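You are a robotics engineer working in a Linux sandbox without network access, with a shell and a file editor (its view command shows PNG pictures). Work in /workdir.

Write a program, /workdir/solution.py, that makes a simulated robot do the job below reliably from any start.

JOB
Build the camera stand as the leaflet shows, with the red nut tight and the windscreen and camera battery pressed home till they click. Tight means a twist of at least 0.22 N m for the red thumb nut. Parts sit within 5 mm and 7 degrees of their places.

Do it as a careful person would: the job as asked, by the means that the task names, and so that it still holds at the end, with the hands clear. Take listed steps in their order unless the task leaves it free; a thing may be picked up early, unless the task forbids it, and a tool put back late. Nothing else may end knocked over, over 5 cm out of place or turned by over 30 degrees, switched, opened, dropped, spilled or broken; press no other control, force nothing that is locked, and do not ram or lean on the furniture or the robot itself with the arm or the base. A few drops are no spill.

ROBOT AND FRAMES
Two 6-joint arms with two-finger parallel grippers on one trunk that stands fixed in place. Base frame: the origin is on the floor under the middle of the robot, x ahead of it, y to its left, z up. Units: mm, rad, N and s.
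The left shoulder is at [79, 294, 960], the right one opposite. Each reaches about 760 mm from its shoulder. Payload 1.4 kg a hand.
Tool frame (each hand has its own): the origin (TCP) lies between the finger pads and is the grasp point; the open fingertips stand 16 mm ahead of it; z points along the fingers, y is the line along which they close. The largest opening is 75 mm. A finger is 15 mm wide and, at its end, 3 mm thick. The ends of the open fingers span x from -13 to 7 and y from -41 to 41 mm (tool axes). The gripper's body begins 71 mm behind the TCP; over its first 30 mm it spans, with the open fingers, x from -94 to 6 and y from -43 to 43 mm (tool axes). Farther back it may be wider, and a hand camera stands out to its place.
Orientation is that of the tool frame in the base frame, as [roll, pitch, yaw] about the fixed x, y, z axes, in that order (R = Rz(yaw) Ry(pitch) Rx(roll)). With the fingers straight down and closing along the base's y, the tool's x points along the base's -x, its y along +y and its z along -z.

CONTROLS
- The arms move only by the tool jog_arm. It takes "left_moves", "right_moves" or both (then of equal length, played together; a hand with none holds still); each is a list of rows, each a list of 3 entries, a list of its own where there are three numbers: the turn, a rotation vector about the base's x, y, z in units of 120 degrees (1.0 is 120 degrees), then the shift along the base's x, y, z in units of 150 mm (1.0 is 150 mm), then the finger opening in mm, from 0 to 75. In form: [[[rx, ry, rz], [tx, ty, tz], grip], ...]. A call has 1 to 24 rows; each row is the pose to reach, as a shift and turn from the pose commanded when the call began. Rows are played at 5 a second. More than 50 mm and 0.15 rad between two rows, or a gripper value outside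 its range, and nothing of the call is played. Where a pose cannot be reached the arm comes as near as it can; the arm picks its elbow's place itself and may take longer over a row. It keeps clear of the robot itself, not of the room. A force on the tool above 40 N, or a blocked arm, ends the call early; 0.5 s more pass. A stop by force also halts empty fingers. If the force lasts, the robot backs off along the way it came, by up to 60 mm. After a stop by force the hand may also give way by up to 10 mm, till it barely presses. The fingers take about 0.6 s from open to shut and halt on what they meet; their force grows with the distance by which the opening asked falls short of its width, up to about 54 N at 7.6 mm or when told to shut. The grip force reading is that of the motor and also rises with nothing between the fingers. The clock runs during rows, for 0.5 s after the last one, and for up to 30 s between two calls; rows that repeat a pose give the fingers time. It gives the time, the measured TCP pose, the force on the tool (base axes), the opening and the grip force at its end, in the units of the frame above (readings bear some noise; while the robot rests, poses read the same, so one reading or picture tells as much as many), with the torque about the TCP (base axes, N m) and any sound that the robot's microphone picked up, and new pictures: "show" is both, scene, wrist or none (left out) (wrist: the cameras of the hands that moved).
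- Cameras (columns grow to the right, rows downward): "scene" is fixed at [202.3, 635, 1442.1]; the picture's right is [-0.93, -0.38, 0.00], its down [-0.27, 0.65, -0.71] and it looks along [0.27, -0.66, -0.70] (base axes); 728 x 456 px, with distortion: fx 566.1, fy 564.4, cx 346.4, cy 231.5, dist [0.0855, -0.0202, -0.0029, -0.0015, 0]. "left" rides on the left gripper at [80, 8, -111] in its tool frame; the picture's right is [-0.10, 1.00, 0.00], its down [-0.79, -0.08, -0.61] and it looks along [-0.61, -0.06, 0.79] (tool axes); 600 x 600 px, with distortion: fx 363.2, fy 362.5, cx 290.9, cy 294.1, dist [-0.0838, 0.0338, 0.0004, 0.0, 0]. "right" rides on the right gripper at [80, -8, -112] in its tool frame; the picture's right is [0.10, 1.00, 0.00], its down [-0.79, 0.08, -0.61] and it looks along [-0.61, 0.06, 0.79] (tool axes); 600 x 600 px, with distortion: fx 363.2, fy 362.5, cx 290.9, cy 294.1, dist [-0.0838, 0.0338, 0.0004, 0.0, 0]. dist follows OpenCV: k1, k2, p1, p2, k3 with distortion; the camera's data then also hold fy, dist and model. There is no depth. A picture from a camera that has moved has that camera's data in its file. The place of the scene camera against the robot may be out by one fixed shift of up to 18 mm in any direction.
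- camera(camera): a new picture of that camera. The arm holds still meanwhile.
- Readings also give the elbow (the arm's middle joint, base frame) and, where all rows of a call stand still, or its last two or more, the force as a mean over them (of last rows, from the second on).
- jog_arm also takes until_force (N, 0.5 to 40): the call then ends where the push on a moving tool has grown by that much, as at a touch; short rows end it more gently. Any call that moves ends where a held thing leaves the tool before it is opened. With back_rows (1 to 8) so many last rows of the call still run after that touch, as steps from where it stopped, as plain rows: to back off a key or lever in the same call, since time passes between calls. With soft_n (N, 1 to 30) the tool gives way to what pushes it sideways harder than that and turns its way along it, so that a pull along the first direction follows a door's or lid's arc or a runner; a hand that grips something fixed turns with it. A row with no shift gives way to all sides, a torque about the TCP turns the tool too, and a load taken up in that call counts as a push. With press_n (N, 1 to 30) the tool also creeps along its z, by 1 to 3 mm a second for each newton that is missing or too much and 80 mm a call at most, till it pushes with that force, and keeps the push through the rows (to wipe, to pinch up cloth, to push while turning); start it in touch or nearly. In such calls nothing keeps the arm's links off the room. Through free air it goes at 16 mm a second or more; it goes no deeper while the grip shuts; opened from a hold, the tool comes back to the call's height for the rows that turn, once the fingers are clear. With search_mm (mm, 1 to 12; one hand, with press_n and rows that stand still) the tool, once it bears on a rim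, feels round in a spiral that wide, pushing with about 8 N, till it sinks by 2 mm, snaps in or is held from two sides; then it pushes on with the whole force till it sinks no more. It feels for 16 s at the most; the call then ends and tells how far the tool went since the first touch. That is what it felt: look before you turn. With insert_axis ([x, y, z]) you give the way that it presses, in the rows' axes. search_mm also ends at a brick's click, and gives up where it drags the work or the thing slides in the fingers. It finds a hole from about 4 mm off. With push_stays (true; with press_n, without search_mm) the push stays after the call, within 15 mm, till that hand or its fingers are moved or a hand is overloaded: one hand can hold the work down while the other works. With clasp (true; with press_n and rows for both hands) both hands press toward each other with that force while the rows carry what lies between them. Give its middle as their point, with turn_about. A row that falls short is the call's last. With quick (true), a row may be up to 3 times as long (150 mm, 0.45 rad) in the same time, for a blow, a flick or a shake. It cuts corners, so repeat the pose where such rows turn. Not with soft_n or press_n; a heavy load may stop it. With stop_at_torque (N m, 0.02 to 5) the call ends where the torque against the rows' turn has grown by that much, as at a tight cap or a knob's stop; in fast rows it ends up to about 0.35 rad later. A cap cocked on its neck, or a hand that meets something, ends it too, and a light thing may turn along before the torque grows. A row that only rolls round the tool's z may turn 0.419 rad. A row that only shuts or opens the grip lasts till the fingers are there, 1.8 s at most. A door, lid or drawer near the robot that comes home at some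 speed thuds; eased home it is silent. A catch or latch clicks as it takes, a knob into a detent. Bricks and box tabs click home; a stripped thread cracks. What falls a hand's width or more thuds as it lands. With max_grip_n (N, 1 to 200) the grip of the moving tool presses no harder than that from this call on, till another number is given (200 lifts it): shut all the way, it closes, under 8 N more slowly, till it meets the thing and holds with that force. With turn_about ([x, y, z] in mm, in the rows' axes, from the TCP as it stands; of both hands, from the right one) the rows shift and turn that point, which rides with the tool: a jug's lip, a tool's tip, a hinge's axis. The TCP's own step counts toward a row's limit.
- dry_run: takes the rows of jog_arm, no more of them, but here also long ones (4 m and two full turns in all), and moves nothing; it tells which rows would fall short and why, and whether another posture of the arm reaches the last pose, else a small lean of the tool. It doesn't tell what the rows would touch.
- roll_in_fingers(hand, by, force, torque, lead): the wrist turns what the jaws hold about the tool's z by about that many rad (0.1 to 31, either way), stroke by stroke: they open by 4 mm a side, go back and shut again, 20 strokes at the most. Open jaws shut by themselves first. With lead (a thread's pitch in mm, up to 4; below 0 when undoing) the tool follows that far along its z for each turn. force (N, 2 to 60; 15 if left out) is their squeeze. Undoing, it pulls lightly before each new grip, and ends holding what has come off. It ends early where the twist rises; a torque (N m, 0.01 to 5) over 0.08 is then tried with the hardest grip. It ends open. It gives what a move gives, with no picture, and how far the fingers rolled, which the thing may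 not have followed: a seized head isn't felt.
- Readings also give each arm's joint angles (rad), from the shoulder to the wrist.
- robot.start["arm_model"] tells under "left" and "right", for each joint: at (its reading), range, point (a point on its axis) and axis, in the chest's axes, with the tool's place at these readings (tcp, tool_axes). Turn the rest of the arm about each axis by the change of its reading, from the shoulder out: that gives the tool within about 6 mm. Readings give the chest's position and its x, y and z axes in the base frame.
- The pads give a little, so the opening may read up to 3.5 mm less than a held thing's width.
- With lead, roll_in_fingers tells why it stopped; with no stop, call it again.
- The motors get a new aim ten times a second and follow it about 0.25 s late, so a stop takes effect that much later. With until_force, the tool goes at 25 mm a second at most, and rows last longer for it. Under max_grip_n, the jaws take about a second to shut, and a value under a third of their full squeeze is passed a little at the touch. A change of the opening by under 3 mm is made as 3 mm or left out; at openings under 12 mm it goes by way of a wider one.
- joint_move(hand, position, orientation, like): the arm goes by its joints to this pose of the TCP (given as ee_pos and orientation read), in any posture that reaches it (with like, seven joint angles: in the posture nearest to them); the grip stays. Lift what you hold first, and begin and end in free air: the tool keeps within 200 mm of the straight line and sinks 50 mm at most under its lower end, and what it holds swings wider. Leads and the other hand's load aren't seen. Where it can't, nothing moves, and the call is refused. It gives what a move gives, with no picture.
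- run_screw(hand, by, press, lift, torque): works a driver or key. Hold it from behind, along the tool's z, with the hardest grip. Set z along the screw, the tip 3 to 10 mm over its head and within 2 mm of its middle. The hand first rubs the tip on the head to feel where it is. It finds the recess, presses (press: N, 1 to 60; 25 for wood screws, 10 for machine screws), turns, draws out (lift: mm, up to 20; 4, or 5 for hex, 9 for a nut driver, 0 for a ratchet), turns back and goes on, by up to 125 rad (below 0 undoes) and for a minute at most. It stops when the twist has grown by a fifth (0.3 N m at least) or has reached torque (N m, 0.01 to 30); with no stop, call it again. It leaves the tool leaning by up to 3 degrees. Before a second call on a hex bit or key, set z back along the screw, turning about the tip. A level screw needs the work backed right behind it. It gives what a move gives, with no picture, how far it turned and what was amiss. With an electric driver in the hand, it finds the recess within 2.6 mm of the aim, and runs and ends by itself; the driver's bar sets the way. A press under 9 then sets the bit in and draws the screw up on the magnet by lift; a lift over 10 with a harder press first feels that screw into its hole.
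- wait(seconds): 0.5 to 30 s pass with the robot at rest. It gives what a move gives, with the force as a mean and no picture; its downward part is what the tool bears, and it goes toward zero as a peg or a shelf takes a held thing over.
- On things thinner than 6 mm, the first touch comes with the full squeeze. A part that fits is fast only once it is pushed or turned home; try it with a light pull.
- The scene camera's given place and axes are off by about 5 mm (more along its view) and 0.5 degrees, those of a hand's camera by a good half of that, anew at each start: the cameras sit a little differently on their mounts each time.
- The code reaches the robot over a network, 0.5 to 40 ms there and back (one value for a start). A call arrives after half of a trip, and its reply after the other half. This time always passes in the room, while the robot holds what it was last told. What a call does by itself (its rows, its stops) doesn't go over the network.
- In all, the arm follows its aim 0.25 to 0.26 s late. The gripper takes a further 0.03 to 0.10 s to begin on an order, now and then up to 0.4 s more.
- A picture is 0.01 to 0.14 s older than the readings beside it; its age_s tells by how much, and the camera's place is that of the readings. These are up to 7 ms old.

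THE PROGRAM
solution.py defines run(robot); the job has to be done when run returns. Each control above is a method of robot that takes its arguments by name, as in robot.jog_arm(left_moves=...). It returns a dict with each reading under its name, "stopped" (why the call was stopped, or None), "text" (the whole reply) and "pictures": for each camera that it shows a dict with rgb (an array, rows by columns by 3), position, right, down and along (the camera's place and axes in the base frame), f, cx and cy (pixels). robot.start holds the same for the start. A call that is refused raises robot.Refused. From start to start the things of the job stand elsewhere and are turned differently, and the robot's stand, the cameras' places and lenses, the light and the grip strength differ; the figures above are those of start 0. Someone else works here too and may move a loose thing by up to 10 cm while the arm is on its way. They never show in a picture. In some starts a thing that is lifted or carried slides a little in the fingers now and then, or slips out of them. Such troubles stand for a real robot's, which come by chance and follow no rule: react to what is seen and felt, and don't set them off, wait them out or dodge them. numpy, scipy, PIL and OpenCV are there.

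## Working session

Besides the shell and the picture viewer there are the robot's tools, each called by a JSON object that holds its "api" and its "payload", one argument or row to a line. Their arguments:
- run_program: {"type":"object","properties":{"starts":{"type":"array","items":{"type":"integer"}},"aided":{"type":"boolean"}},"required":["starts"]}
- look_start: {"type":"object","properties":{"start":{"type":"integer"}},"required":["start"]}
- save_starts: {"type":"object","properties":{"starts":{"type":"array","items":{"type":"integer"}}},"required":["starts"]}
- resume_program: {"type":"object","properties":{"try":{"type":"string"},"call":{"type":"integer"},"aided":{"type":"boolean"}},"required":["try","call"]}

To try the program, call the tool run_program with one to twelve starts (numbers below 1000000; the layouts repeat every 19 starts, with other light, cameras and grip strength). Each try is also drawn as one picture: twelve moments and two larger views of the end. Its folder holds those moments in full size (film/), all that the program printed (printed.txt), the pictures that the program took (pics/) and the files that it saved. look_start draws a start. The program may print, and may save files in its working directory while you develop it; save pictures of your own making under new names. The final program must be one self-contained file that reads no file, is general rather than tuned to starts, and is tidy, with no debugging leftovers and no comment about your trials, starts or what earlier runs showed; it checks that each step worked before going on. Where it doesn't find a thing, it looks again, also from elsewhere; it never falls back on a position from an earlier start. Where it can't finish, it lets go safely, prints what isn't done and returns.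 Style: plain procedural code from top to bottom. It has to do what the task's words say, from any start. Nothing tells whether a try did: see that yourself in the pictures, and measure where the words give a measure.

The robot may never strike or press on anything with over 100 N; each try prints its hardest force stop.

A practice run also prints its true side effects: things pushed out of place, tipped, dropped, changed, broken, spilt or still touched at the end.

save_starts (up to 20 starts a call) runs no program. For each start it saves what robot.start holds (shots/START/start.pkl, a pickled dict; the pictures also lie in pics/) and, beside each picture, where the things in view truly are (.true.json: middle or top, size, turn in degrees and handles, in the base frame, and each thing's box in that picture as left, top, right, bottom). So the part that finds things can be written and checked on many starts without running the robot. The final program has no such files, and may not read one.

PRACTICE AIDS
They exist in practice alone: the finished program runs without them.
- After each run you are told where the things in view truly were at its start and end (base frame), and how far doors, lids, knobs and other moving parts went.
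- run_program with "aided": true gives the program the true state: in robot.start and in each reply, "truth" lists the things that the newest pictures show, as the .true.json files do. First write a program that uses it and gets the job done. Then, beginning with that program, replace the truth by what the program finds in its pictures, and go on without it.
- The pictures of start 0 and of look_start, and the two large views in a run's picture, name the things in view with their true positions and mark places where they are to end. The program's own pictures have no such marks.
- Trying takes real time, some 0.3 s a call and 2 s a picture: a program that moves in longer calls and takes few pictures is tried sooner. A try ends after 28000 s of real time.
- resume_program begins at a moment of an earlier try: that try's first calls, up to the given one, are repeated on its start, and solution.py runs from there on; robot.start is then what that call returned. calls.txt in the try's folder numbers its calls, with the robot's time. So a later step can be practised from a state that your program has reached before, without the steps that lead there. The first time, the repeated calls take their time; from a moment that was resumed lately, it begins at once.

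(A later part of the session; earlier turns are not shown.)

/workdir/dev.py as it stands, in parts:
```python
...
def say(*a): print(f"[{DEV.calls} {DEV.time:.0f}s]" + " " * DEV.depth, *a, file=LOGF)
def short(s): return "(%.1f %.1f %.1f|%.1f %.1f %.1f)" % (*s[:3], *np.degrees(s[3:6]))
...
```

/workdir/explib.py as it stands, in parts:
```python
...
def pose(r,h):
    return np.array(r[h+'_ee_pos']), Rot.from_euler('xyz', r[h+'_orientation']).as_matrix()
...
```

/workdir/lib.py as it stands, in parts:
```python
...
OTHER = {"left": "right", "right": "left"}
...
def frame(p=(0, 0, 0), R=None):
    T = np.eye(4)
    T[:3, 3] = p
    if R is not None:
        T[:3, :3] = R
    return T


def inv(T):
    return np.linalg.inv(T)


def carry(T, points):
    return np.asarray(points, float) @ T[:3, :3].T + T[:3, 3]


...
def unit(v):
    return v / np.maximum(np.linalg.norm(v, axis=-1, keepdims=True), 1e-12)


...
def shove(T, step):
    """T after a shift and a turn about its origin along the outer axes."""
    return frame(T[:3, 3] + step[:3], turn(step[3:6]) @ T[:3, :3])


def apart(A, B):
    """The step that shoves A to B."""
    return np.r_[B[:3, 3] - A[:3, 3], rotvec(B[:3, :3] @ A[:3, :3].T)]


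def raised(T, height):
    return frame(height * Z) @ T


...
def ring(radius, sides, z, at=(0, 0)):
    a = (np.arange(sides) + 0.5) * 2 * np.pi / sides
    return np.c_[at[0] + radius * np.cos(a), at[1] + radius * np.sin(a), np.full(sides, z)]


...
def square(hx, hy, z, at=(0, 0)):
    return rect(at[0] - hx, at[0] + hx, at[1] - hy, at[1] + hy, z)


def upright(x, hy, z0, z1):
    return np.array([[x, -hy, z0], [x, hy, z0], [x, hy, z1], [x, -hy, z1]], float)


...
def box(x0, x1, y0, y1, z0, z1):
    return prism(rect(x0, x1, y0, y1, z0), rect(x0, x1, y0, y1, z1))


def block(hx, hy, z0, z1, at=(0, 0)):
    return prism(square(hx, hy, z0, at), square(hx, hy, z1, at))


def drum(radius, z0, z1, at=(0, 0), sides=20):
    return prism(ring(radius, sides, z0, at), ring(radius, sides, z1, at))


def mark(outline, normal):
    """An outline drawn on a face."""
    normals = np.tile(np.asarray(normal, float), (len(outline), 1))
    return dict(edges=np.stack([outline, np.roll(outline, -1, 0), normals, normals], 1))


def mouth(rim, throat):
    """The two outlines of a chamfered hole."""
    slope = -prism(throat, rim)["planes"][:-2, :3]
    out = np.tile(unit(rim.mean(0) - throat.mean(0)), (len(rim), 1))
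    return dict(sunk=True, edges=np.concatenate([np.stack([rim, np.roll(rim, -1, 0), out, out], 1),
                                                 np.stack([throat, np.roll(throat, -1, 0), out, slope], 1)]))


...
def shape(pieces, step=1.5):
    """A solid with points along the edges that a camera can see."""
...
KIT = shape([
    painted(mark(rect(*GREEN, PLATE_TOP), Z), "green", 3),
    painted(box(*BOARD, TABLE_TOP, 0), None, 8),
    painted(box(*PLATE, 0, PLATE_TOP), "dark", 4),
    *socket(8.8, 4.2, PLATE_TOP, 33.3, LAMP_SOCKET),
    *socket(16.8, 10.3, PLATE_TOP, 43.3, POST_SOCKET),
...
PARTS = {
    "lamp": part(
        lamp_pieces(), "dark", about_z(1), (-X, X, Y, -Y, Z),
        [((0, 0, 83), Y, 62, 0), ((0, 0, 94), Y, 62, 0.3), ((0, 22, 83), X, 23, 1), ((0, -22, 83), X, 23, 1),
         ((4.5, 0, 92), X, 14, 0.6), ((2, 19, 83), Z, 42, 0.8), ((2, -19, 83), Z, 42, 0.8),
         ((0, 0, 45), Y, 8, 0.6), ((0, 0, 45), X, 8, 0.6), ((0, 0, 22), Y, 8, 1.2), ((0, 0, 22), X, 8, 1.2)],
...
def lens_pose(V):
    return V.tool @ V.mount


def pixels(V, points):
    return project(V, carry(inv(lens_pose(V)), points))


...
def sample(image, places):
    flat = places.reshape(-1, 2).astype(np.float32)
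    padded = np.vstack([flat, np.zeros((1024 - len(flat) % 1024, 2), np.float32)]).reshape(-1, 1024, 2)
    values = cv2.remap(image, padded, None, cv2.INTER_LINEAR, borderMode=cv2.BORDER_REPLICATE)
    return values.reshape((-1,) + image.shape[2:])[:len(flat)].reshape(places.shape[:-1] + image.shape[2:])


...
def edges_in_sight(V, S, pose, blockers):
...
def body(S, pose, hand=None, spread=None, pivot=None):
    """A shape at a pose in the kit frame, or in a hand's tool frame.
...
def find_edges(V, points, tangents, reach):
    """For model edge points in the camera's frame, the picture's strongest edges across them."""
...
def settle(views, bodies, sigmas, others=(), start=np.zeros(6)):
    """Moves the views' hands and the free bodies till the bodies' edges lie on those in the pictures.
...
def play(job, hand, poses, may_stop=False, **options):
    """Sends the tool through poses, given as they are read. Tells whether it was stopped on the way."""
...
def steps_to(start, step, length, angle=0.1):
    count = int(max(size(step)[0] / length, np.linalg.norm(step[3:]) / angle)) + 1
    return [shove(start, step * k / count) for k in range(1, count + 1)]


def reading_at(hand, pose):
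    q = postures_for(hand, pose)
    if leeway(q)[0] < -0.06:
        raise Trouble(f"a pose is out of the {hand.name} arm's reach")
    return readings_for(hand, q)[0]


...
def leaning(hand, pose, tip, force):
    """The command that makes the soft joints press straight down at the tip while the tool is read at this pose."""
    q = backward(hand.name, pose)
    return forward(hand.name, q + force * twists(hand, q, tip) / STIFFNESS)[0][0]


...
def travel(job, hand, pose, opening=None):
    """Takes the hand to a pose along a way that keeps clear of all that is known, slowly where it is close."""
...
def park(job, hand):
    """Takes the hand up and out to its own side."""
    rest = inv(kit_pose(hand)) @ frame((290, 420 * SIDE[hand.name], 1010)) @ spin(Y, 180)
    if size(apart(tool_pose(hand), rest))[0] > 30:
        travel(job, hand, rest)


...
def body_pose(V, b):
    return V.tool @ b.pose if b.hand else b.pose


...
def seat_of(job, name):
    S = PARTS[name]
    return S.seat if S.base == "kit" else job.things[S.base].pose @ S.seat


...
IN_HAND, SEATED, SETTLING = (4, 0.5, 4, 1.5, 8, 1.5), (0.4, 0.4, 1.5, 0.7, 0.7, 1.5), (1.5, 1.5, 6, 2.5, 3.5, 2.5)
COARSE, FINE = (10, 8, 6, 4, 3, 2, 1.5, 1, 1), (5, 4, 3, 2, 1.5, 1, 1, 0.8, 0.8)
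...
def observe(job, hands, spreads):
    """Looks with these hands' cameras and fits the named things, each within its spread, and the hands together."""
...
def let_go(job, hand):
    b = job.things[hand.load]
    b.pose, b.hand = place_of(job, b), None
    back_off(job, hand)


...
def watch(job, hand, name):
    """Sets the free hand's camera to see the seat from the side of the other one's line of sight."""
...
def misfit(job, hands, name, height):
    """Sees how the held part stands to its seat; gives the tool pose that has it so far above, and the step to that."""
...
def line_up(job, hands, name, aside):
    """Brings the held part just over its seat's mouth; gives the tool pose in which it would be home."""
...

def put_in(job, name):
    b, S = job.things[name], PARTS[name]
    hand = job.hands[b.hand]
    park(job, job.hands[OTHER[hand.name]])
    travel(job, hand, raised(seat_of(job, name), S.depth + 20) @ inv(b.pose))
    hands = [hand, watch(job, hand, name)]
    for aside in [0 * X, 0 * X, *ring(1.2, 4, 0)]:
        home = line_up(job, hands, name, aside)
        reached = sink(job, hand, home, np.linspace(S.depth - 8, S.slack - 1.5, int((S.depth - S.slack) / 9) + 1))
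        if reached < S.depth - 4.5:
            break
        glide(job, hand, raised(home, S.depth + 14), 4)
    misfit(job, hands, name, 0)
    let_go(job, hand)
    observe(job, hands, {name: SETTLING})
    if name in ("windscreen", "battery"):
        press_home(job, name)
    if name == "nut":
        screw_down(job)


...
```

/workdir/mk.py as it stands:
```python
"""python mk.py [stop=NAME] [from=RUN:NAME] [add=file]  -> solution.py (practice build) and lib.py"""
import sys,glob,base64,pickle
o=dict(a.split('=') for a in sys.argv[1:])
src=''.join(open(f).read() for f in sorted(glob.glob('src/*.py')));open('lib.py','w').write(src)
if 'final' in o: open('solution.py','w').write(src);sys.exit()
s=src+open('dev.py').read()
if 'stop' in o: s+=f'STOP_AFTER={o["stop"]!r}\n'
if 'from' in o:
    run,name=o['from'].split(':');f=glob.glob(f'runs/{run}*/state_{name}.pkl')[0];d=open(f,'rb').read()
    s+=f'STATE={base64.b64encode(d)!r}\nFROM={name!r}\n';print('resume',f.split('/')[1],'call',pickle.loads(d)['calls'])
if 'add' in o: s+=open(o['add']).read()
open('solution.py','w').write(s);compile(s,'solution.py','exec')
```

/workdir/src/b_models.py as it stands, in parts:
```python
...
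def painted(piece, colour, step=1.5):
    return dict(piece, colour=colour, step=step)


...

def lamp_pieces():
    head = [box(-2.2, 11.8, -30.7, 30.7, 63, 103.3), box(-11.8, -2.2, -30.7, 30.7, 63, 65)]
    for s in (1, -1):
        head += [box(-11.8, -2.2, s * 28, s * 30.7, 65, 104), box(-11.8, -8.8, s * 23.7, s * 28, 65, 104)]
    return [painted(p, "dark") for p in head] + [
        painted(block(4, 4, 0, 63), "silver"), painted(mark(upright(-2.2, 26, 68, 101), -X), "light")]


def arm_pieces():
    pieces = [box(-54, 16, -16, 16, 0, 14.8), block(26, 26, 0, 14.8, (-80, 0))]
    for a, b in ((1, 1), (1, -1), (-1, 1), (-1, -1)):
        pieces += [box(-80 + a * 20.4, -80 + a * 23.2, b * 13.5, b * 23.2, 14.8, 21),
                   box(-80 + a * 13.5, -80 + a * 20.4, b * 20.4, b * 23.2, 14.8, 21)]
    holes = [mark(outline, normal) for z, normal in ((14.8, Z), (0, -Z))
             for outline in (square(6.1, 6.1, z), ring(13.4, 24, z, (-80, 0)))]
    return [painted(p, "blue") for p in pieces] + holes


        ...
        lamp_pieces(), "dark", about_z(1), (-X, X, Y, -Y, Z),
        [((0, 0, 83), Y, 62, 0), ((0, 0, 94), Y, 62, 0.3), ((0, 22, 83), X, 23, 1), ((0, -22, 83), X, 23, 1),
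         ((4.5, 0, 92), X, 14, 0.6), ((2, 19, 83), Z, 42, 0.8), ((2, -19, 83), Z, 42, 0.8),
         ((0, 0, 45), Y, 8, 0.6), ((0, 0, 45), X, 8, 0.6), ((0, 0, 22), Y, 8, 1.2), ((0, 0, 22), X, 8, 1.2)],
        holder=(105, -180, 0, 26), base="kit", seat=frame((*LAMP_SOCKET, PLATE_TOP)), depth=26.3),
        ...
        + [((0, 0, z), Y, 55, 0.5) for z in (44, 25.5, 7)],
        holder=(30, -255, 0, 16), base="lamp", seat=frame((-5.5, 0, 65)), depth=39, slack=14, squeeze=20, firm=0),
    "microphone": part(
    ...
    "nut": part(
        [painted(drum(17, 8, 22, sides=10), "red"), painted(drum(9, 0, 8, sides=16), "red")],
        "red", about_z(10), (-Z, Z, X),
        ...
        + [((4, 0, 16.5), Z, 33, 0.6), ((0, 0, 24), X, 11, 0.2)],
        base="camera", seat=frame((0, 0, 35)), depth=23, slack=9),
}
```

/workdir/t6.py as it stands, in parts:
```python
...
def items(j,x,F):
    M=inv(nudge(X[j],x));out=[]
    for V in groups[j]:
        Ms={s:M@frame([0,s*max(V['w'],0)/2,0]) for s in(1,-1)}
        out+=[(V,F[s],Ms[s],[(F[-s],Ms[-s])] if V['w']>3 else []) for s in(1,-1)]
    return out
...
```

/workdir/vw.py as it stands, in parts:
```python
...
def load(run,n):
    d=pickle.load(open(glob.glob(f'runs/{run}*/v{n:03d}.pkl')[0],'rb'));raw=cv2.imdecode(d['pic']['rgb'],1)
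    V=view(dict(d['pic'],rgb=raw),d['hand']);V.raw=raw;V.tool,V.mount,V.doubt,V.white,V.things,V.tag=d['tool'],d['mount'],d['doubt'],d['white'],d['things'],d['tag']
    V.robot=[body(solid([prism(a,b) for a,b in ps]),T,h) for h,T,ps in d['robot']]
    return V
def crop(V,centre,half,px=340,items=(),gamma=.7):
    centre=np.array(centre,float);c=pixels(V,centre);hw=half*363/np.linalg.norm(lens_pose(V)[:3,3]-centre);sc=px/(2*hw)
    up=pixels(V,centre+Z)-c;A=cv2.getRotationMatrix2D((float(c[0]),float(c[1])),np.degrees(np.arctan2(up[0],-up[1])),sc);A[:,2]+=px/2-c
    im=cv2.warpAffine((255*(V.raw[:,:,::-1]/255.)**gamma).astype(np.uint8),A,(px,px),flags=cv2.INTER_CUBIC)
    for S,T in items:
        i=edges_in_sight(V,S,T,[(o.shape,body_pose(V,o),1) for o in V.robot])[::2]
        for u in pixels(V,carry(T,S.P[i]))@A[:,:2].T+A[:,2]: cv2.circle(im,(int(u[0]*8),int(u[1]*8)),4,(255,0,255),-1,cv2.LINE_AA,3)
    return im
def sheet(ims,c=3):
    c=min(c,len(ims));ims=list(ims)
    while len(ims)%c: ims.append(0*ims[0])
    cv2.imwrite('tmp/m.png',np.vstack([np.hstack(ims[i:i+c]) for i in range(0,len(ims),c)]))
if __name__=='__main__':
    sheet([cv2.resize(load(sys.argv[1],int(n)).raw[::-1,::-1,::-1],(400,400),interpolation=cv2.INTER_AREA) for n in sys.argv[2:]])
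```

{"api": "resume_program", "payload": {
  "try": "023_start5",
  "call": 344
}}

```text
start 5: the program ran to its end; ended at 790 s after 18 calls; force stops 0; side effects: none; picture: runs/024_start5/film.png
truly, at the start (base frame, mm): silver post middle [603.0, 125.0, 839.0], turned -90.0 degrees; blue camera arm middle [553.0, 254.0, 755.0], turned 141.0 degrees; black camera middle [441.0, -211.0, 775.0], turned -26.0 degrees; small lamp middle [603.0, -230.0, 797.0], turned -90.0 degrees; white diffuser middle [528.0, -305.0, 770.0], turned -90.0 degrees; silver microphone middle [618.0, -320.0, 789.0], turned -90.0 degrees; red thumb nut middle [373.0, -107.0, 756.0], turned -105.0 degrees; yellow camera battery middle [464.0, -341.0, 751.0], turned 153.0 degrees; orange windscreen middle [354.0, -227.0, 759.0], turned -57.0 degrees; stand plate middle [498.0, -50.0, 767.0], turned -90.0 degrees; grey kit board middle [508.0, -50.0, 755.0], turned -90.0 degrees
truly, at the end (base frame, mm): silver post middle [559.0, -50.0, 847.0], turned -90.0 degrees; blue camera arm middle [513.0, -50.0, 923.0], turned -90.0 degrees; black camera middle [478.0, -49.0, 933.0], turned -90.0 degrees; small lamp middle [559.0, 26.0, 805.0], turned -90.0 degrees; white diffuser middle [553.0, 26.0, 845.0], turned -90.0 degrees; silver microphone middle [559.0, -126.0, 797.0], turned -104.0 degrees; red thumb nut middle [557.0, -50.0, 939.0], turned -179.0 degrees; yellow camera battery middle [464.0, -341.0, 751.0], turned 153.0 degrees; orange windscreen middle [559.0, -126.0, 836.0], turned -180.0 degrees; stand leaflet middle [799.0, -47.0, 873.0], turned -92.0 degrees; grey kit board middle [508.0, -50.0, 755.0], turned -90.0 degrees; stand plate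 middle [498.0, -50.0, 767.0], turned -90.0 degrees
```

```bash
cd /workdir && cut -c1-200 runs/024*/log.txt; python - <<'E'
from vw import *
fs=sorted(glob.glob('runs/024*/v*.pkl'));ns=[int(f[-7:-4]) for f in fs];ims=[]
V=load('024',ns[0]);ims.append(crop(V,carry(V.things['camera'][2],(0,0,55)),24,330,gamma=.4))
for n in ns[1:3]:
    V=load('024',n);ims.append(crop(V,carry(V.things['battery'][2],(0,0,16)),24,330,gamma=1))
for n,(y,z) in zip(ns[3:],((60, 40), (-30, 40), (-150, 60))):
    V=load('024',n);ims.append(crop(V,(200+z*.7,y,z),90,330,gamma=1.3))
sheet(ims,3)
E
```

```text
[349 760s] shot 103 [-70.3   2.5 359.2] [-20.6   0.9 217.1]
[352 770s] shot 104 [ -28.  -138.8   72.9] [ -26.3 -277.1    6.3]
[355 778s] shot 105 [-145.6 -408.6   37.4] [ -41.5 -306.4    4.7]
[358 784s] shot 106 [114.2  -4.8 230.9] [228.  60.  40.]
[360 788s] shot 107 [ 57.4 -74.7 190.2] [228. -30.  40.]
[362 790s] shot 108 [  64.8 -148.9  206.3] [ 242. -150.   60.]
[362 790s] STATE end 362
[362 790s] END real 17 s
```

View /workdir/tmp/m.png

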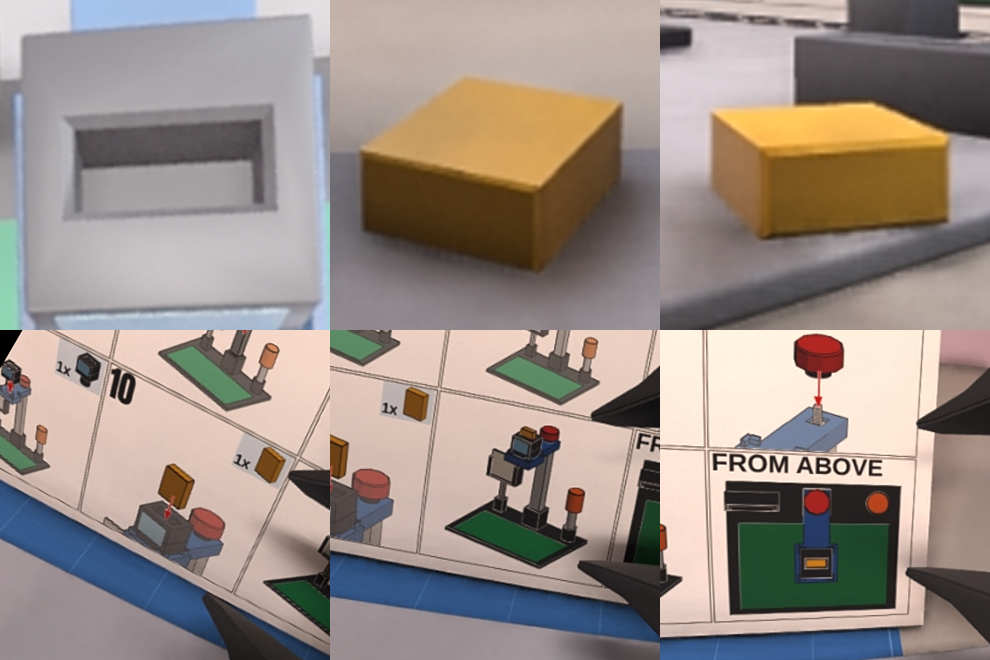

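```bash
cd /workdir && python - <<'E'
from vw import *
V=load('024',103);T=V.things['camera'][2]
b=body(PARTS['camera'],T,None,(2,2,2,2,2,2));settle([V],[b],COARSE,[body(KIT,np.eye(4))]);T=b.pose;print(b.share,b.went)
# profile across the slot on rays
L=lens_pose(V)
xs=np.arange(-10,10,.25)
pts=carry(T,np.c_[xs,0*xs,58+0*xs]);prof=sample(V.raw.astype(np.float32),pixels(V,pts)).mean(1)
e=carry(inv(T),L[:3,3]);print(e)
for x,p in zip(xs,prof): print('%.2f:%d'%(x,p),end=' ')
print()
ys=np.arange(-17,17,.25)
for x0 in (-3,):
  prof=sample(V.raw.astype(np.float32),pixels(V,carry(T,np.c_[x0+0*ys,ys,58+0*ys]))).mean(1)
  print(' '.join('%.2f:%d'%(y,p) for y,p in zip(ys,prof) if abs(y)>9))
V=load('024',107);sheet([crop(V,(228+8,-30-25,50),38,500,gamma=1.0)])
E
```

```text
0.9564032697547684 [-0.47 -0.16 -0.62  0.    0.   -0.  ]
[-47.4    2.31 201.41]
-10.00:125 -9.75:123 -9.50:122 -9.25:120 -9.00:119 -8.75:117 -8.50:116 -8.25:115 -8.00:113 -7.75:103 -7.50:85 -7.25:65 -7.00:59 -6.75:64 -6.50:72 -6.25:80 -6.00:84 -5.75:85 -5.50:85 -5.25:85 -5.00:85 -4.75:85 -4.50:84 -4.25:84 -4.00:83 -3.75:83 -3.50:83 -3.25:82 -3.00:83 -2.75:83 -2.50:83 -2.25:83 -2.00:83 -1.75:83 -1.50:84 -1.25:83 -1.00:83 -0.75:79 -0.50:66 -0.25:39 0.00:20 0.25:14 0.50:13 0.75:14 1.00:14 1.25:14 1.50:15 1.75:15 2.00:16 2.25:16 2.50:16 2.75:16 3.00:17 3.25:17 3.50:17 3.75:17 4.00:17 4.25:17 4.50:17 4.75:17 5.00:19 5.25:29 5.50:44 5.75:51 6.00:54 6.25:53 6.50:52 6.75:52 7.00:52 7.25:58 7.50:71 7.75:87 8.00:96 8.25:97 8.50:96 8.75:95 9.00:95 9.25:94 9.50:94 9.75:94 
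-17.00:120 -16.75:122 -16.50:122 -16.25:122 -16.00:120 -15.75:118 -15.50:116 -15.25:113 -15.00:110 -14.75:93 -14.50:70 -14.25:57 -14.00:50 -13.75:50 -13.50:49 -13.25:46 -13.00:39 -12.75:28 -12.50:22 -12.25:17 -12.00:17 -11.75:19 -11.50:33 -11.25:50 -11.00:63 -10.75:67 -10.50:67 -10.25:68 -10.00:69 -9.75:71 -9.50:72 -9.25:74 9.25:75 9.50:74 9.75:72 10.00:71 10.25:70 10.50:69 10.75:69 11.00:68 11.25:65 11.50:58 11.75:45 12.00:36 12.25:32 12.50:35 12.75:47 13.00:65 13.25:81 13.50:88 13.75:94 14.00:101 14.25:107 14.50:106 14.75:103 15.00:102 15.25:101 15.50:101 15.75:100 16.00:99 16.25:97 16.50:96 16.75:94
```

View /workdir/tmp/m.png

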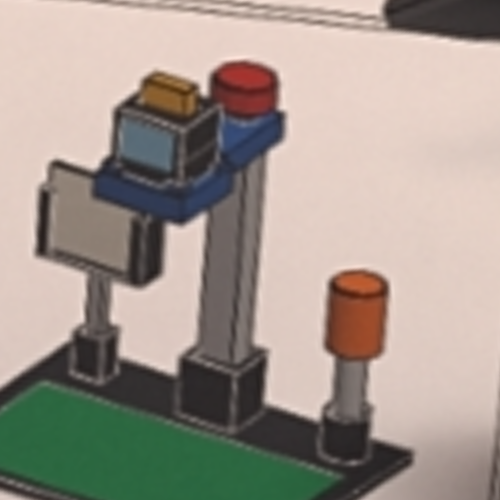

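```bash
cd /workdir && python - <<'E'
p='src/b_models.py';s=open(p).read()
s=s.replace('base="camera", seat=frame((0, 0, 35)), depth=23, slack=9)','base="camera", seat=frame((0, 0, 39)), depth=19, slack=2)')
s=s.replace('painted(drum(9, 0, 8, sides=16), "red")','painted(drum(9, 0, 8, sides=16), "dark")');open(p,'w').write(s)
E
cat > x2.py <<'E'
def put_in(job, name):
    b, S = job.things[name], PARTS[name]
    hand = job.hands[b.hand]
    park(job, job.hands[OTHER[hand.name]])
    travel(job, hand, raised(seat_of(job, name), S.depth + 20) @ inv(b.pose))
    hands = [hand, watch(job, hand, name)]
    home = line_up(job, hands, name, 0 * X)
    tip = b.pose[:3, 3].copy(); lever = frame(tip)
    goal = reading_at(hand, home) @ lever
    for k in range(7):
        play(job, hand, [raised(hand.aim, -1), raised(hand.aim, -2), raised(hand.aim, -3), raised(hand.aim, -3)])
        say("down", short(apart(goal, hand.read @ lever)), short(apart(hand.read, hand.aim)), hand.force)
    misfit(job, hands, name, 0)
    base = hand.aim
    for force in range(2, 30, 2):
        error = apart(hand.read @ lever, goal) * [1, 1, 0, 1, 1, 1]
        base = shove(base @ lever, 0.5 * error) @ inv(lever)
        base = raised(base, carry(hand.read, tip)[2] - 2 - carry(base, tip)[2])
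        aim = leaning(hand, base, tip, force)
        play(job, hand, steps_to(hand.aim, apart(hand.aim, aim), 3, 0.02) + [aim] * 3, may_stop=True)
        say("push", force, short(apart(goal, hand.read @ lever)), hand.force)
        if force % 6 == 0: misfit(job, hands, name, 0)
        if "snap" in job.heard or "click" in job.heard: break
    play(job, hand, steps_to(hand.aim, apart(hand.aim, hand.read), 4, 0.02))
    misfit(job, hands, name, 0)
    let_go(job, hand)
    observe(job, hands, {name: SETTLING})
E
sed -i 's/^def put_in(job, name):$/def put_in(job, name):\n    job.heard = ""/' x2.py; python mk.py from=023:battery add=x2.py
```

```text
resume 023_start5 call 344
```

{"api": "resume_program", "payload": {
  "try": "023_start5",
  "call": 344
}}

```text
start 5: the program ran to its end; ended at 814 s after 48 calls; force stops 0; side effects: none; picture: runs/025_start5/film.png
truly, at the start (base frame, mm): silver post middle [603.0, 125.0, 839.0], turned -90.0 degrees; blue camera arm middle [553.0, 254.0, 755.0], turned 141.0 degrees; black camera middle [441.0, -211.0, 775.0], turned -26.0 degrees; small lamp middle [603.0, -230.0, 797.0], turned -90.0 degrees; white diffuser middle [528.0, -305.0, 770.0], turned -90.0 degrees; silver microphone middle [618.0, -320.0, 789.0], turned -90.0 degrees; red thumb nut middle [373.0, -107.0, 756.0], turned -105.0 degrees; yellow camera battery middle [464.0, -341.0, 751.0], turned 153.0 degrees; orange windscreen middle [354.0, -227.0, 759.0], turned -57.0 degrees; stand plate middle [498.0, -50.0, 767.0], turned -90.0 degrees; grey kit board middle [508.0, -50.0, 755.0], turned -90.0 degrees
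truly, at the end (base frame, mm): silver post middle [559.0, -50.0, 847.0], turned -90.0 degrees; blue camera arm middle [513.0, -50.0, 923.0], turned -90.0 degrees; black camera middle [477.0, -50.0, 933.0], turned -90.0 degrees; small lamp middle [559.0, 26.0, 805.0], turned -90.0 degrees; white diffuser middle [553.0, 26.0, 845.0], turned -90.0 degrees; silver microphone middle [560.0, -126.0, 797.0], turned -104.0 degrees; red thumb nut middle [557.0, -50.0, 939.0], turned -179.0 degrees; yellow camera battery middle [477.0, -50.0, 959.0], turned 89.0 degrees; orange windscreen middle [560.0, -126.0, 836.0], turned -180.0 degrees; stand plate middle [498.0, -50.0, 767.0], turned -90.0 degrees; grey kit board middle [508.0, -50.0, 755.0], turned -90.0 degrees; stand leaflet middle [799.0, -47.0, 873.0], turned -92.0 degrees
```

```bash
cd /workdir && cut -c1-200 runs/025*/log.txt | grep -v " o... .*kit\|home_in\|make_sure"
```

```text
[344 0s] STATE battery 344
[346 752s] take battery right w25.0 p[ -29.5 -283.1   22.7] tilt3 az58 grasp [-16.7   0.   27. ] [1. 0. 0.]
[358 776s] misfit 24 (1.6 1.4 -17.3|0.7 -2.6 -0.1) F [-0.7 -0.1  2.1]
[363 783s] misfit 24 (-0.7 0.6 2.0|0.0 2.2 -0.1) F [0.2 1.3 1.6]
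[366 786s] misfit 24 (0.1 0.2 -1.5|0.3 -0.1 -0.4) F [-0.5 -0.1  3.5]
[367 788s] down (0.0 -0.4 21.6|-0.3 0.1 0.4) (-0.4 -0.5 -0.2|0.4 -0.1 -0.1) [ 0.2 -0.1  2.5]
[368 789s] down (0.0 0.0 18.5|-0.3 0.1 0.4) (-0.4 -0.9 -0.1|0.4 -0.1 -0.0) [ 0.1 -0.8  2.1]
[369 790s] down (-0.1 -0.8 17.2|-0.1 -0.1 0.4) (-0.2 -0.0 -1.7|0.2 0.0 -0.1) [0.6 0.5 2.6]
[370 791s] down (0.2 0.5 13.5|0.0 -0.2 0.4) (-0.4 -1.2 -1.0|0.1 0.2 -0.1) [-2.4 -2.9  2.1]
[371 793s] down (1.0 1.5 13.1|0.4 -0.6 0.3) (-1.1 -2.0 -3.4|-0.3 0.5 -0.0) [-1.4 -0.3  3.2]
[372 794s] down (1.9 0.8 12.6|1.0 -1.1 0.3) (-1.7 -1.1 -5.7|-0.9 1.0 0.1) [-2.7 -1.1  4.9]
[373 795s] down (1.4 1.9 12.5|1.3 -1.3 0.4) (-1.1 -2.0 -8.5|-1.2 1.3 -0.0) [-0.9  0.1  3.6]
[375 795s] misfit 0 (-0.7 -0.5 -12.9|-1.1 4.4 -0.2) F [-0.9  0.1  3.6]
[376 797s] push 2 (0.2 -0.3 11.6|-0.2 0.1 0.3) [ 0.9  1.3 -1.1]
[377 799s] push 4 (-0.6 0.3 9.8|-0.3 0.4 0.1) [-0.2 -0.5  4.5]
[378 801s] push 6 (-1.1 -1.7 3.7|-1.2 1.1 0.2) [-1.2 -1.1  5.5]
[380 801s] misfit 0 (-1.4 1.6 -5.4|2.0 -0.1 0.8) F [-1.2 -1.1  5.5]
[381 803s] push 8 (0.4 -0.3 0.4|-0.1 -0.2 -0.1) [-3.2 -1.5 10.3]
[382 805s] push 10 (-0.4 -0.3 -2.3|-0.1 -0.2 -0.2) [-2.5 -1.2 12.9]
[383 807s]    > jog_arm right {} F [-2.3, 1.0, 13.6] T [-0.11, -0.21, 0.01] w 24.1 50.6 | ['heard: snap']
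[383 807s] push 12 (-0.9 -0.8 -7.1|-0.8 0.5 -0.1) [-1.5  0.4 12.9]
[385 807s] misfit 0 (-1.3 0.1 -2.4|1.5 4.3 2.0) F [-1.5  0.4 12.9]
[388 810s] misfit 0 (-3.4 -1.0 0.5|0.1 5.9 -1.1) F [-3.1 -3.6  3.2]
[388 810s] let_go F [-3.1 -3.6  3.2] slack (-1.8 -1.0 -5.7|-0.7 1.2 0.1)
[392 814s] DONE battery offset 1.1 mm 4.6 deg
[392 814s] END real 49 s
```

```bash
cd /workdir
python - <<'E'
from vw import *
c=[]
for f in sorted(glob.glob('runs/01[1-6]*/v*.pkl')):
    d=pickle.load(open(f,'rb'))
    if 'lamp' not in d['things']: continue
    T=d['things']['lamp'][2];L=d['tool']@d['mount'];p=carry(T,(0,0,83));v=carry(inv(T),L[:3,3])-(0,0,83);q=carry(inv(L),p)
    if q[2]>50 and abs(q[0]/q[2])<.7 and abs(q[1]/q[2])<.7 and 'lamp' in d['tag']: c.append((f,unit(v),np.linalg.norm(v)))
keep=[]
for x in sorted(c,key=lambda x:x[2]):
    if all(x[1]@k[1]<.96 for k in keep): keep.append(x)
ims=[]
for x in keep[:6]:
    V=load(x[0][5:8],int(x[0][-7:-4]));print(x);T=V.things['lamp'][2];ims.append(crop(V,carry(T,(0,0,80)),44,360,[(PARTS['lamp'],T)],gamma=.5))
sheet(ims,3)
E
```

```text
('runs/016_start5/v009.pkl', array([-0.98, -0.09,  0.17]), np.float64(139.2425001497489))
('runs/012_start5/v064.pkl', array([-0.9 , -0.03,  0.44]), np.float64(165.61935536668318))
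('runs/012_start5/v033.pkl', array([-0.27,  0.95,  0.13]), np.float64(259.3333844190863))
('runs/011_start5/v023.pkl', array([-0.02,  0.86,  0.5 ]), np.float64(293.8833829492925))
```

View /workdir/tmp/m.png

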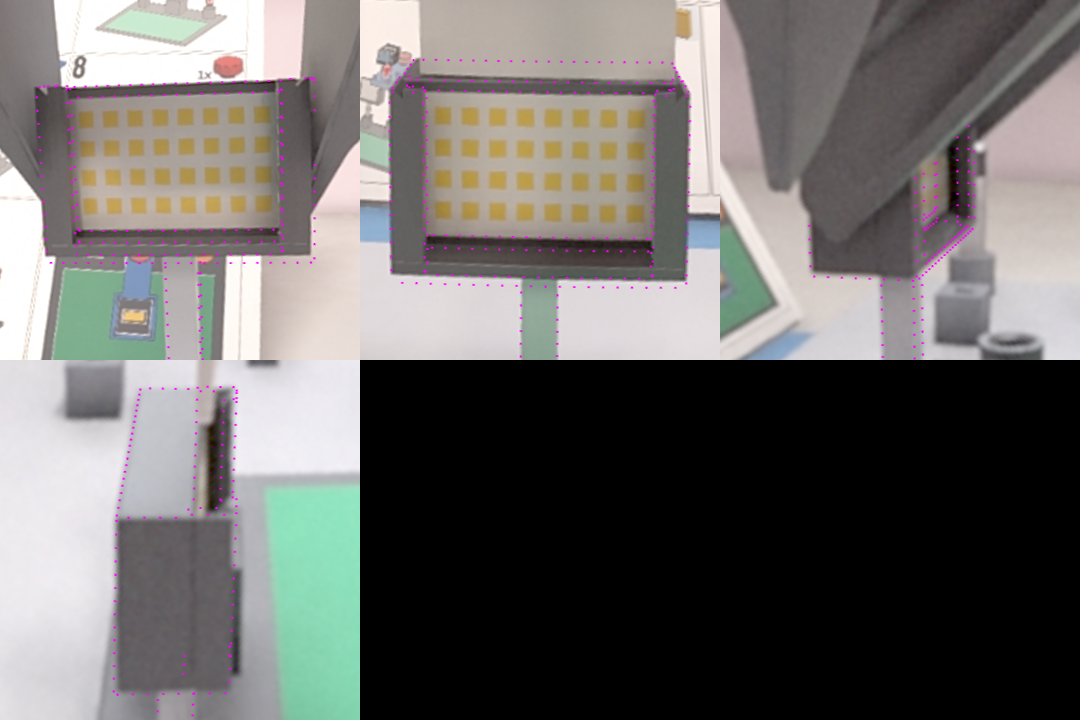

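```bash
cd /workdir && cat > r1.py <<'E'
from vw import *
def views_of(name,runs,point,count,maxd=330):
    c=[]
    for f in sorted(sum([glob.glob(f'runs/{r}*/v*.pkl') for r in runs],[])):
        if 'views' in f: continue
        d=pickle.load(open(f,'rb'))
        if name not in d['things']: continue
        T=d['things'][name][2];L=d['tool']@d['mount'];p=carry(T,point);v=carry(inv(T),L[:3,3])-point;q=carry(inv(L),p)
        if q[2]>50 and abs(q[0]/q[2])<.7 and abs(q[1]/q[2])<.7 and np.linalg.norm(v)<maxd: c.append((f,unit(v),np.linalg.norm(v)))
    keep=[]
    for x in sorted(c,key=lambda x:x[2]):
        if all(x[1]@k[0][1]<.985 for k in keep) and len(keep)<count:
            V=load(x[0][5:8],int(x[0][-7:-4]));V.doubt=np.diag([1e-6]*3+[1e-10]*3)
            V.others=[body(KIT,np.eye(4))]+[body(PARTS[n],t[2]) for n,t in V.things.items() if n!=name]
            b=body(PARTS[name],V.things[name][2],None,(1,1,1,1,1,1));settle([copy(V)],[b],FINE,V.others)
            if b.share>.55 and b.seen>60: V.pose=b.pose;keep.append((x,V))
    return [V for _,V in keep]
def score(S,Vs,commit=False):
    t=0;n=0
    for V in Vs:
        b=body(S,V.pose,None,(.7,.7,.7,.7,.7,.7));settle([copy(V)],[b],(2,1.2,.8),V.others)
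        i=edges_in_sight(V,S,b.pose,[(o.shape,o.pose,.7*(o.shape is not KIT)) for o in V.others]+[(o.shape,body_pose(V,o),1) for o in V.robot])
        if len(i)<5: continue
        A=inv(lens_pose(V))@b.pose;off,pk,_=find_edges(V,carry(A,S.P[i]),S.tangent[i]@A[:3,:3].T,4)
        t+=(np.minimum(pk,5)/5*np.exp(-off**2/(2*.9**2))).max(1).mean()*V.n;n+=V.n
        if commit: V.pose=b.pose
    return t/n
def refine(make,th,Vs,steps=(1,.5,.25)):
    for V in Vs: V.n=1
    best=score(shape(make(**th)),Vs,True);print('start %.3f'%best,len(Vs))
    for st in steps:
        for k in th:
            for d in (st,-st):
                while True:
                    t=dict(th,**{k:th[k]+d})
                    try: s=score(shape(make(**t)),Vs)
                    except Exception: break
                    if s<=best+3e-4: break
                    best,th=s,t
        best=score(shape(make(**th)),Vs,True);print(st,'%.3f'%best,{k:round(v,2) for k,v in th.items()},flush=True)
    return th
def lamp(xb,xp,xf,hw,z0,zf,zb,zr,wi,li,xl,my,m0,m1):
    head=[box(xp,xb,-hw,hw,z0,zb),box(xf,xp,-hw,hw,z0,zf)]
    for s in (1,-1): head+=[box(xf,xp,s*wi,s*hw,zf,zr),box(xf,xl,s*li,s*wi,zf,zr)]
    return head+[block(4,4,0,z0),mark(upright(xp,my,m0,m1),-X)]
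if __name__=='__main__':
    Vs=views_of('lamp',['011','012','016','021'],np.array([0,0,83.]),14)
    th=refine(lamp,dict(xb=11.8,xp=-2.2,xf=-11.8,hw=30.7,z0=64.5,zf=66.5,zb=102.5,zr=104,wi=28,li=23.7,xl=-8.8,my=26,m0=68,m1=101),Vs)
    S=shape(lamp(**th));sheet([crop(V,carry(V.pose,(0,0,80)),44,300,[(S,V.pose)],gamma=.5) for V in Vs[:8]],4)
E
time python r1.py
```

```text
start 0.639 12
1 0.703 {'xb': 11.8, 'xp': -4.2, 'xf': -11.8, 'hw': 30.7, 'z0': 63.5, 'zf': 66.5, 'zb': 103.5, 'zr': 103, 'wi': 27, 'li': 23.7, 'xl': -8.8, 'my': 27, 'm0': 68, 'm1': 100}
0.5 0.755 {'xb': 11.3, 'xp': -4.7, 'xf': -11.8, 'hw': 30.7, 'z0': 63.5, 'zf': 66.0, 'zb': 102.5, 'zr': 103, 'wi': 27, 'li': 23.7, 'xl': -8.8, 'my': 26.5, 'm0': 68, 'm1': 100}
0.25 0.768 {'xb': 11.05, 'xp': -4.7, 'xf': -12.05, 'hw': 30.7, 'z0': 63.5, 'zf': 66.0, 'zb': 102.5, 'zr': 103, 'wi': 27, 'li': 23.95, 'xl': -8.8, 'my': 26.5, 'm0': 67.75, 'm1': 100}
real	0m11.025s
user	0m11.158s
sys	0m0.168s
```

View /workdir/tmp/m.png

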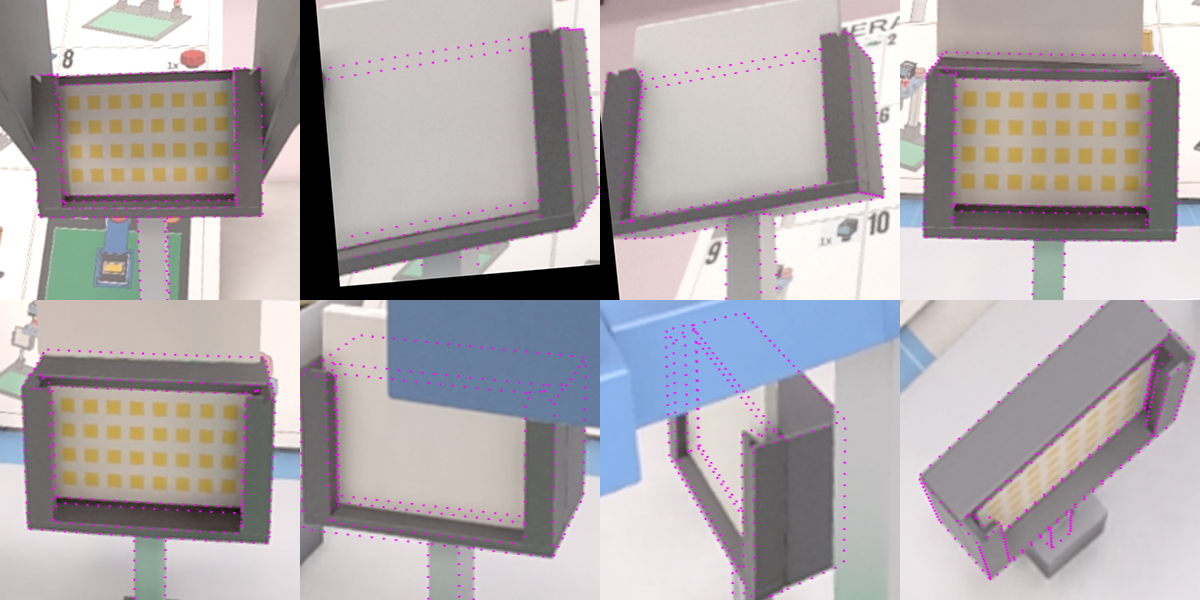

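```bash
cd /workdir && python - <<'E'
p='src/b_models.py';s=open(p).read()
old=s[s.index('def lamp_pieces'):s.index('def arm_pieces')]
s=s.replace(old,'''def lamp_pieces():
    head = [box(-4.7, 11, -30.8, 30.8, 64.5, 103.7), box(-12, -4.7, -30.8, 30.8, 64.5, 67)]
    for s in (1, -1):
        head += [box(-12, -4.7, s * 27.7, s * 30.8, 67, 104), box(-12, -8.8, s * 24, s * 27.7, 67, 104)]
    return [painted(p, "dark") for p in head] + [
        painted(block(4, 4, 0, 64.5), "silver"), painted(mark(upright(-4.7, 26.5, 68.7, 101), -X), "light")]


''')
old=s[s.index('        [((0, 0, 83), Y, 62, 0)'):s.index('         ((0, 0, 45), Y, 8')]
s=s.replace(old,'''        [((0, 0, 84), Y, 62, 0), ((0, 0, 94), Y, 62, 0.3), ((-0.5, 23, 84), X, 23, 1), ((-0.5, -23, 84), X, 23, 1),
         ((3.1, 0, 92), X, 15.7, 0.6), ((3, 19, 84), Z, 39.5, 0.8), ((3, -19, 84), Z, 39.5, 0.8),
''').replace("seat=frame((-5.5, 0, 65)), depth=39, slack=14","seat=frame((-6.75, 0, 67)), depth=37, slack=12")
open(p,'w').write(s)
E
python mk.py; cat > r2.py <<'E'
from r1 import *
def arm(x0,hb,hh,t,sq,r,c0,c1,c2,top):
    p=[box(-80+hh,x0,-hb,hb,0,t),block(hh,hh,0,t,(-80,0))]
    for a,b in product((1,-1),(1,-1)): p+=[box(-80+a*c1,-80+a*c2,b*c0,b*c2,t,top),box(-80+a*c0,-80+a*c1,b*c1,b*c2,t,top)]
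    return p+[mark(o,n) for z,n in ((t,Z),(0,-Z)) for o in (square(sq,sq,z),ring(r,24,z,(-80,0)))]
def cam(h,z0,r,sx,sy,my,m0,m1): return [block(h,h,z0,58),drum(r,0,z0),mouth(square(sx,sy,58),square(sx-1.5,sy-1.5,56.5)),mark(upright(-h,my,m0,m1),-X)]
def nut(R,z0,r): return [drum(R,z0,22,sides=20),drum(r,0,z0,sides=16)]
def post(h,z0,t,z1,r): return [block(h,h,0,z0),block(t,t,z0,z1),drum(r,z1,188,sides=12)]
ims=[]
for name,make,th,pt,half in (('arm',arm,dict(x0=16,hb=16,hh=26,t=14.8,sq=6.1,r=13.4,c0=13.5,c1=20.4,c2=23.2,top=21),(-45,0,10),65),
   ('camera',cam,dict(h=20,z0=22,r=11,sx=7.4,sy=14.4,my=16.3,m0=30,m1=54),(0,0,30),40),('nut',nut,dict(R=16.7,z0=8,r=9),(0,0,11),24),('post',post,dict(h=10,z0=160,t=6,z1=174,r=2.6),(0,0,165),30)):
    Vs=views_of(name,['016','018','021','023','025'],np.array(pt,float),12);print(name)
    th=refine(make,th,Vs);S=shape(make(**th));ims+=[crop(V,carry(V.pose,pt),half,250,[(S,V.pose)],gamma=.6) for V in Vs[:4]]
sheet(ims,4)
E
python r2.py
```

```text
arm
start 0.770 12
1 0.771 {'x0': 16, 'hb': 16, 'hh': 26, 't': 14.8, 'sq': 6.1, 'r': 13.4, 'c0': 13.5, 'c1': 21.4, 'c2': 23.2, 'top': 21}
0.5 0.781 {'x0': 16, 'hb': 16, 'hh': 26, 't': 14.3, 'sq': 6.1, 'r': 13.4, 'c0': 13.5, 'c1': 21.4, 'c2': 23.2, 'top': 20.5}
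0.25 0.784 {'x0': 16, 'hb': 16, 'hh': 26, 't': 14.3, 'sq': 6.1, 'r': 13.4, 'c0': 13.5, 'c1': 21.15, 'c2': 23.2, 'top': 20.75}
camera
start 0.832 9
1 0.852 {'h': 20, 'z0': 22, 'r': 12, 'sx': 7.4, 'sy': 14.4, 'my': 16.3, 'm0': 30, 'm1': 54}
0.5 0.859 {'h': 20, 'z0': 22, 'r': 12, 'sx': 7.4, 'sy': 14.4, 'my': 16.3, 'm0': 30.5, 'm1': 54}
0.25 0.875 {'h': 20, 'z0': 22.25, 'r': 12, 'sx': 7.4, 'sy': 14.4, 'my': 16.3, 'm0': 30.5, 'm1': 54.25}
nut
start 0.792 9
1 0.798 {'R': 16.7, 'z0': 8, 'r': 9}
0.5 0.802 {'R': 16.7, 'z0': 8, 'r': 9}
0.25 0.817 {'R': 16.45, 'z0': 8, 'r': 8.75}
post
start 0.873 12
1 0.883 {'h': 10, 'z0': 161, 't': 6, 'z1': 173, 'r': 2.6}
0.5 0.885 {'h': 10, 'z0': 160.5, 't': 6, 'z1': 172.5, 'r': 2.6}
0.25 0.886 {'h': 10, 'z0': 160.5, 't': 6, 'z1': 172.5, 'r': 2.85}
```

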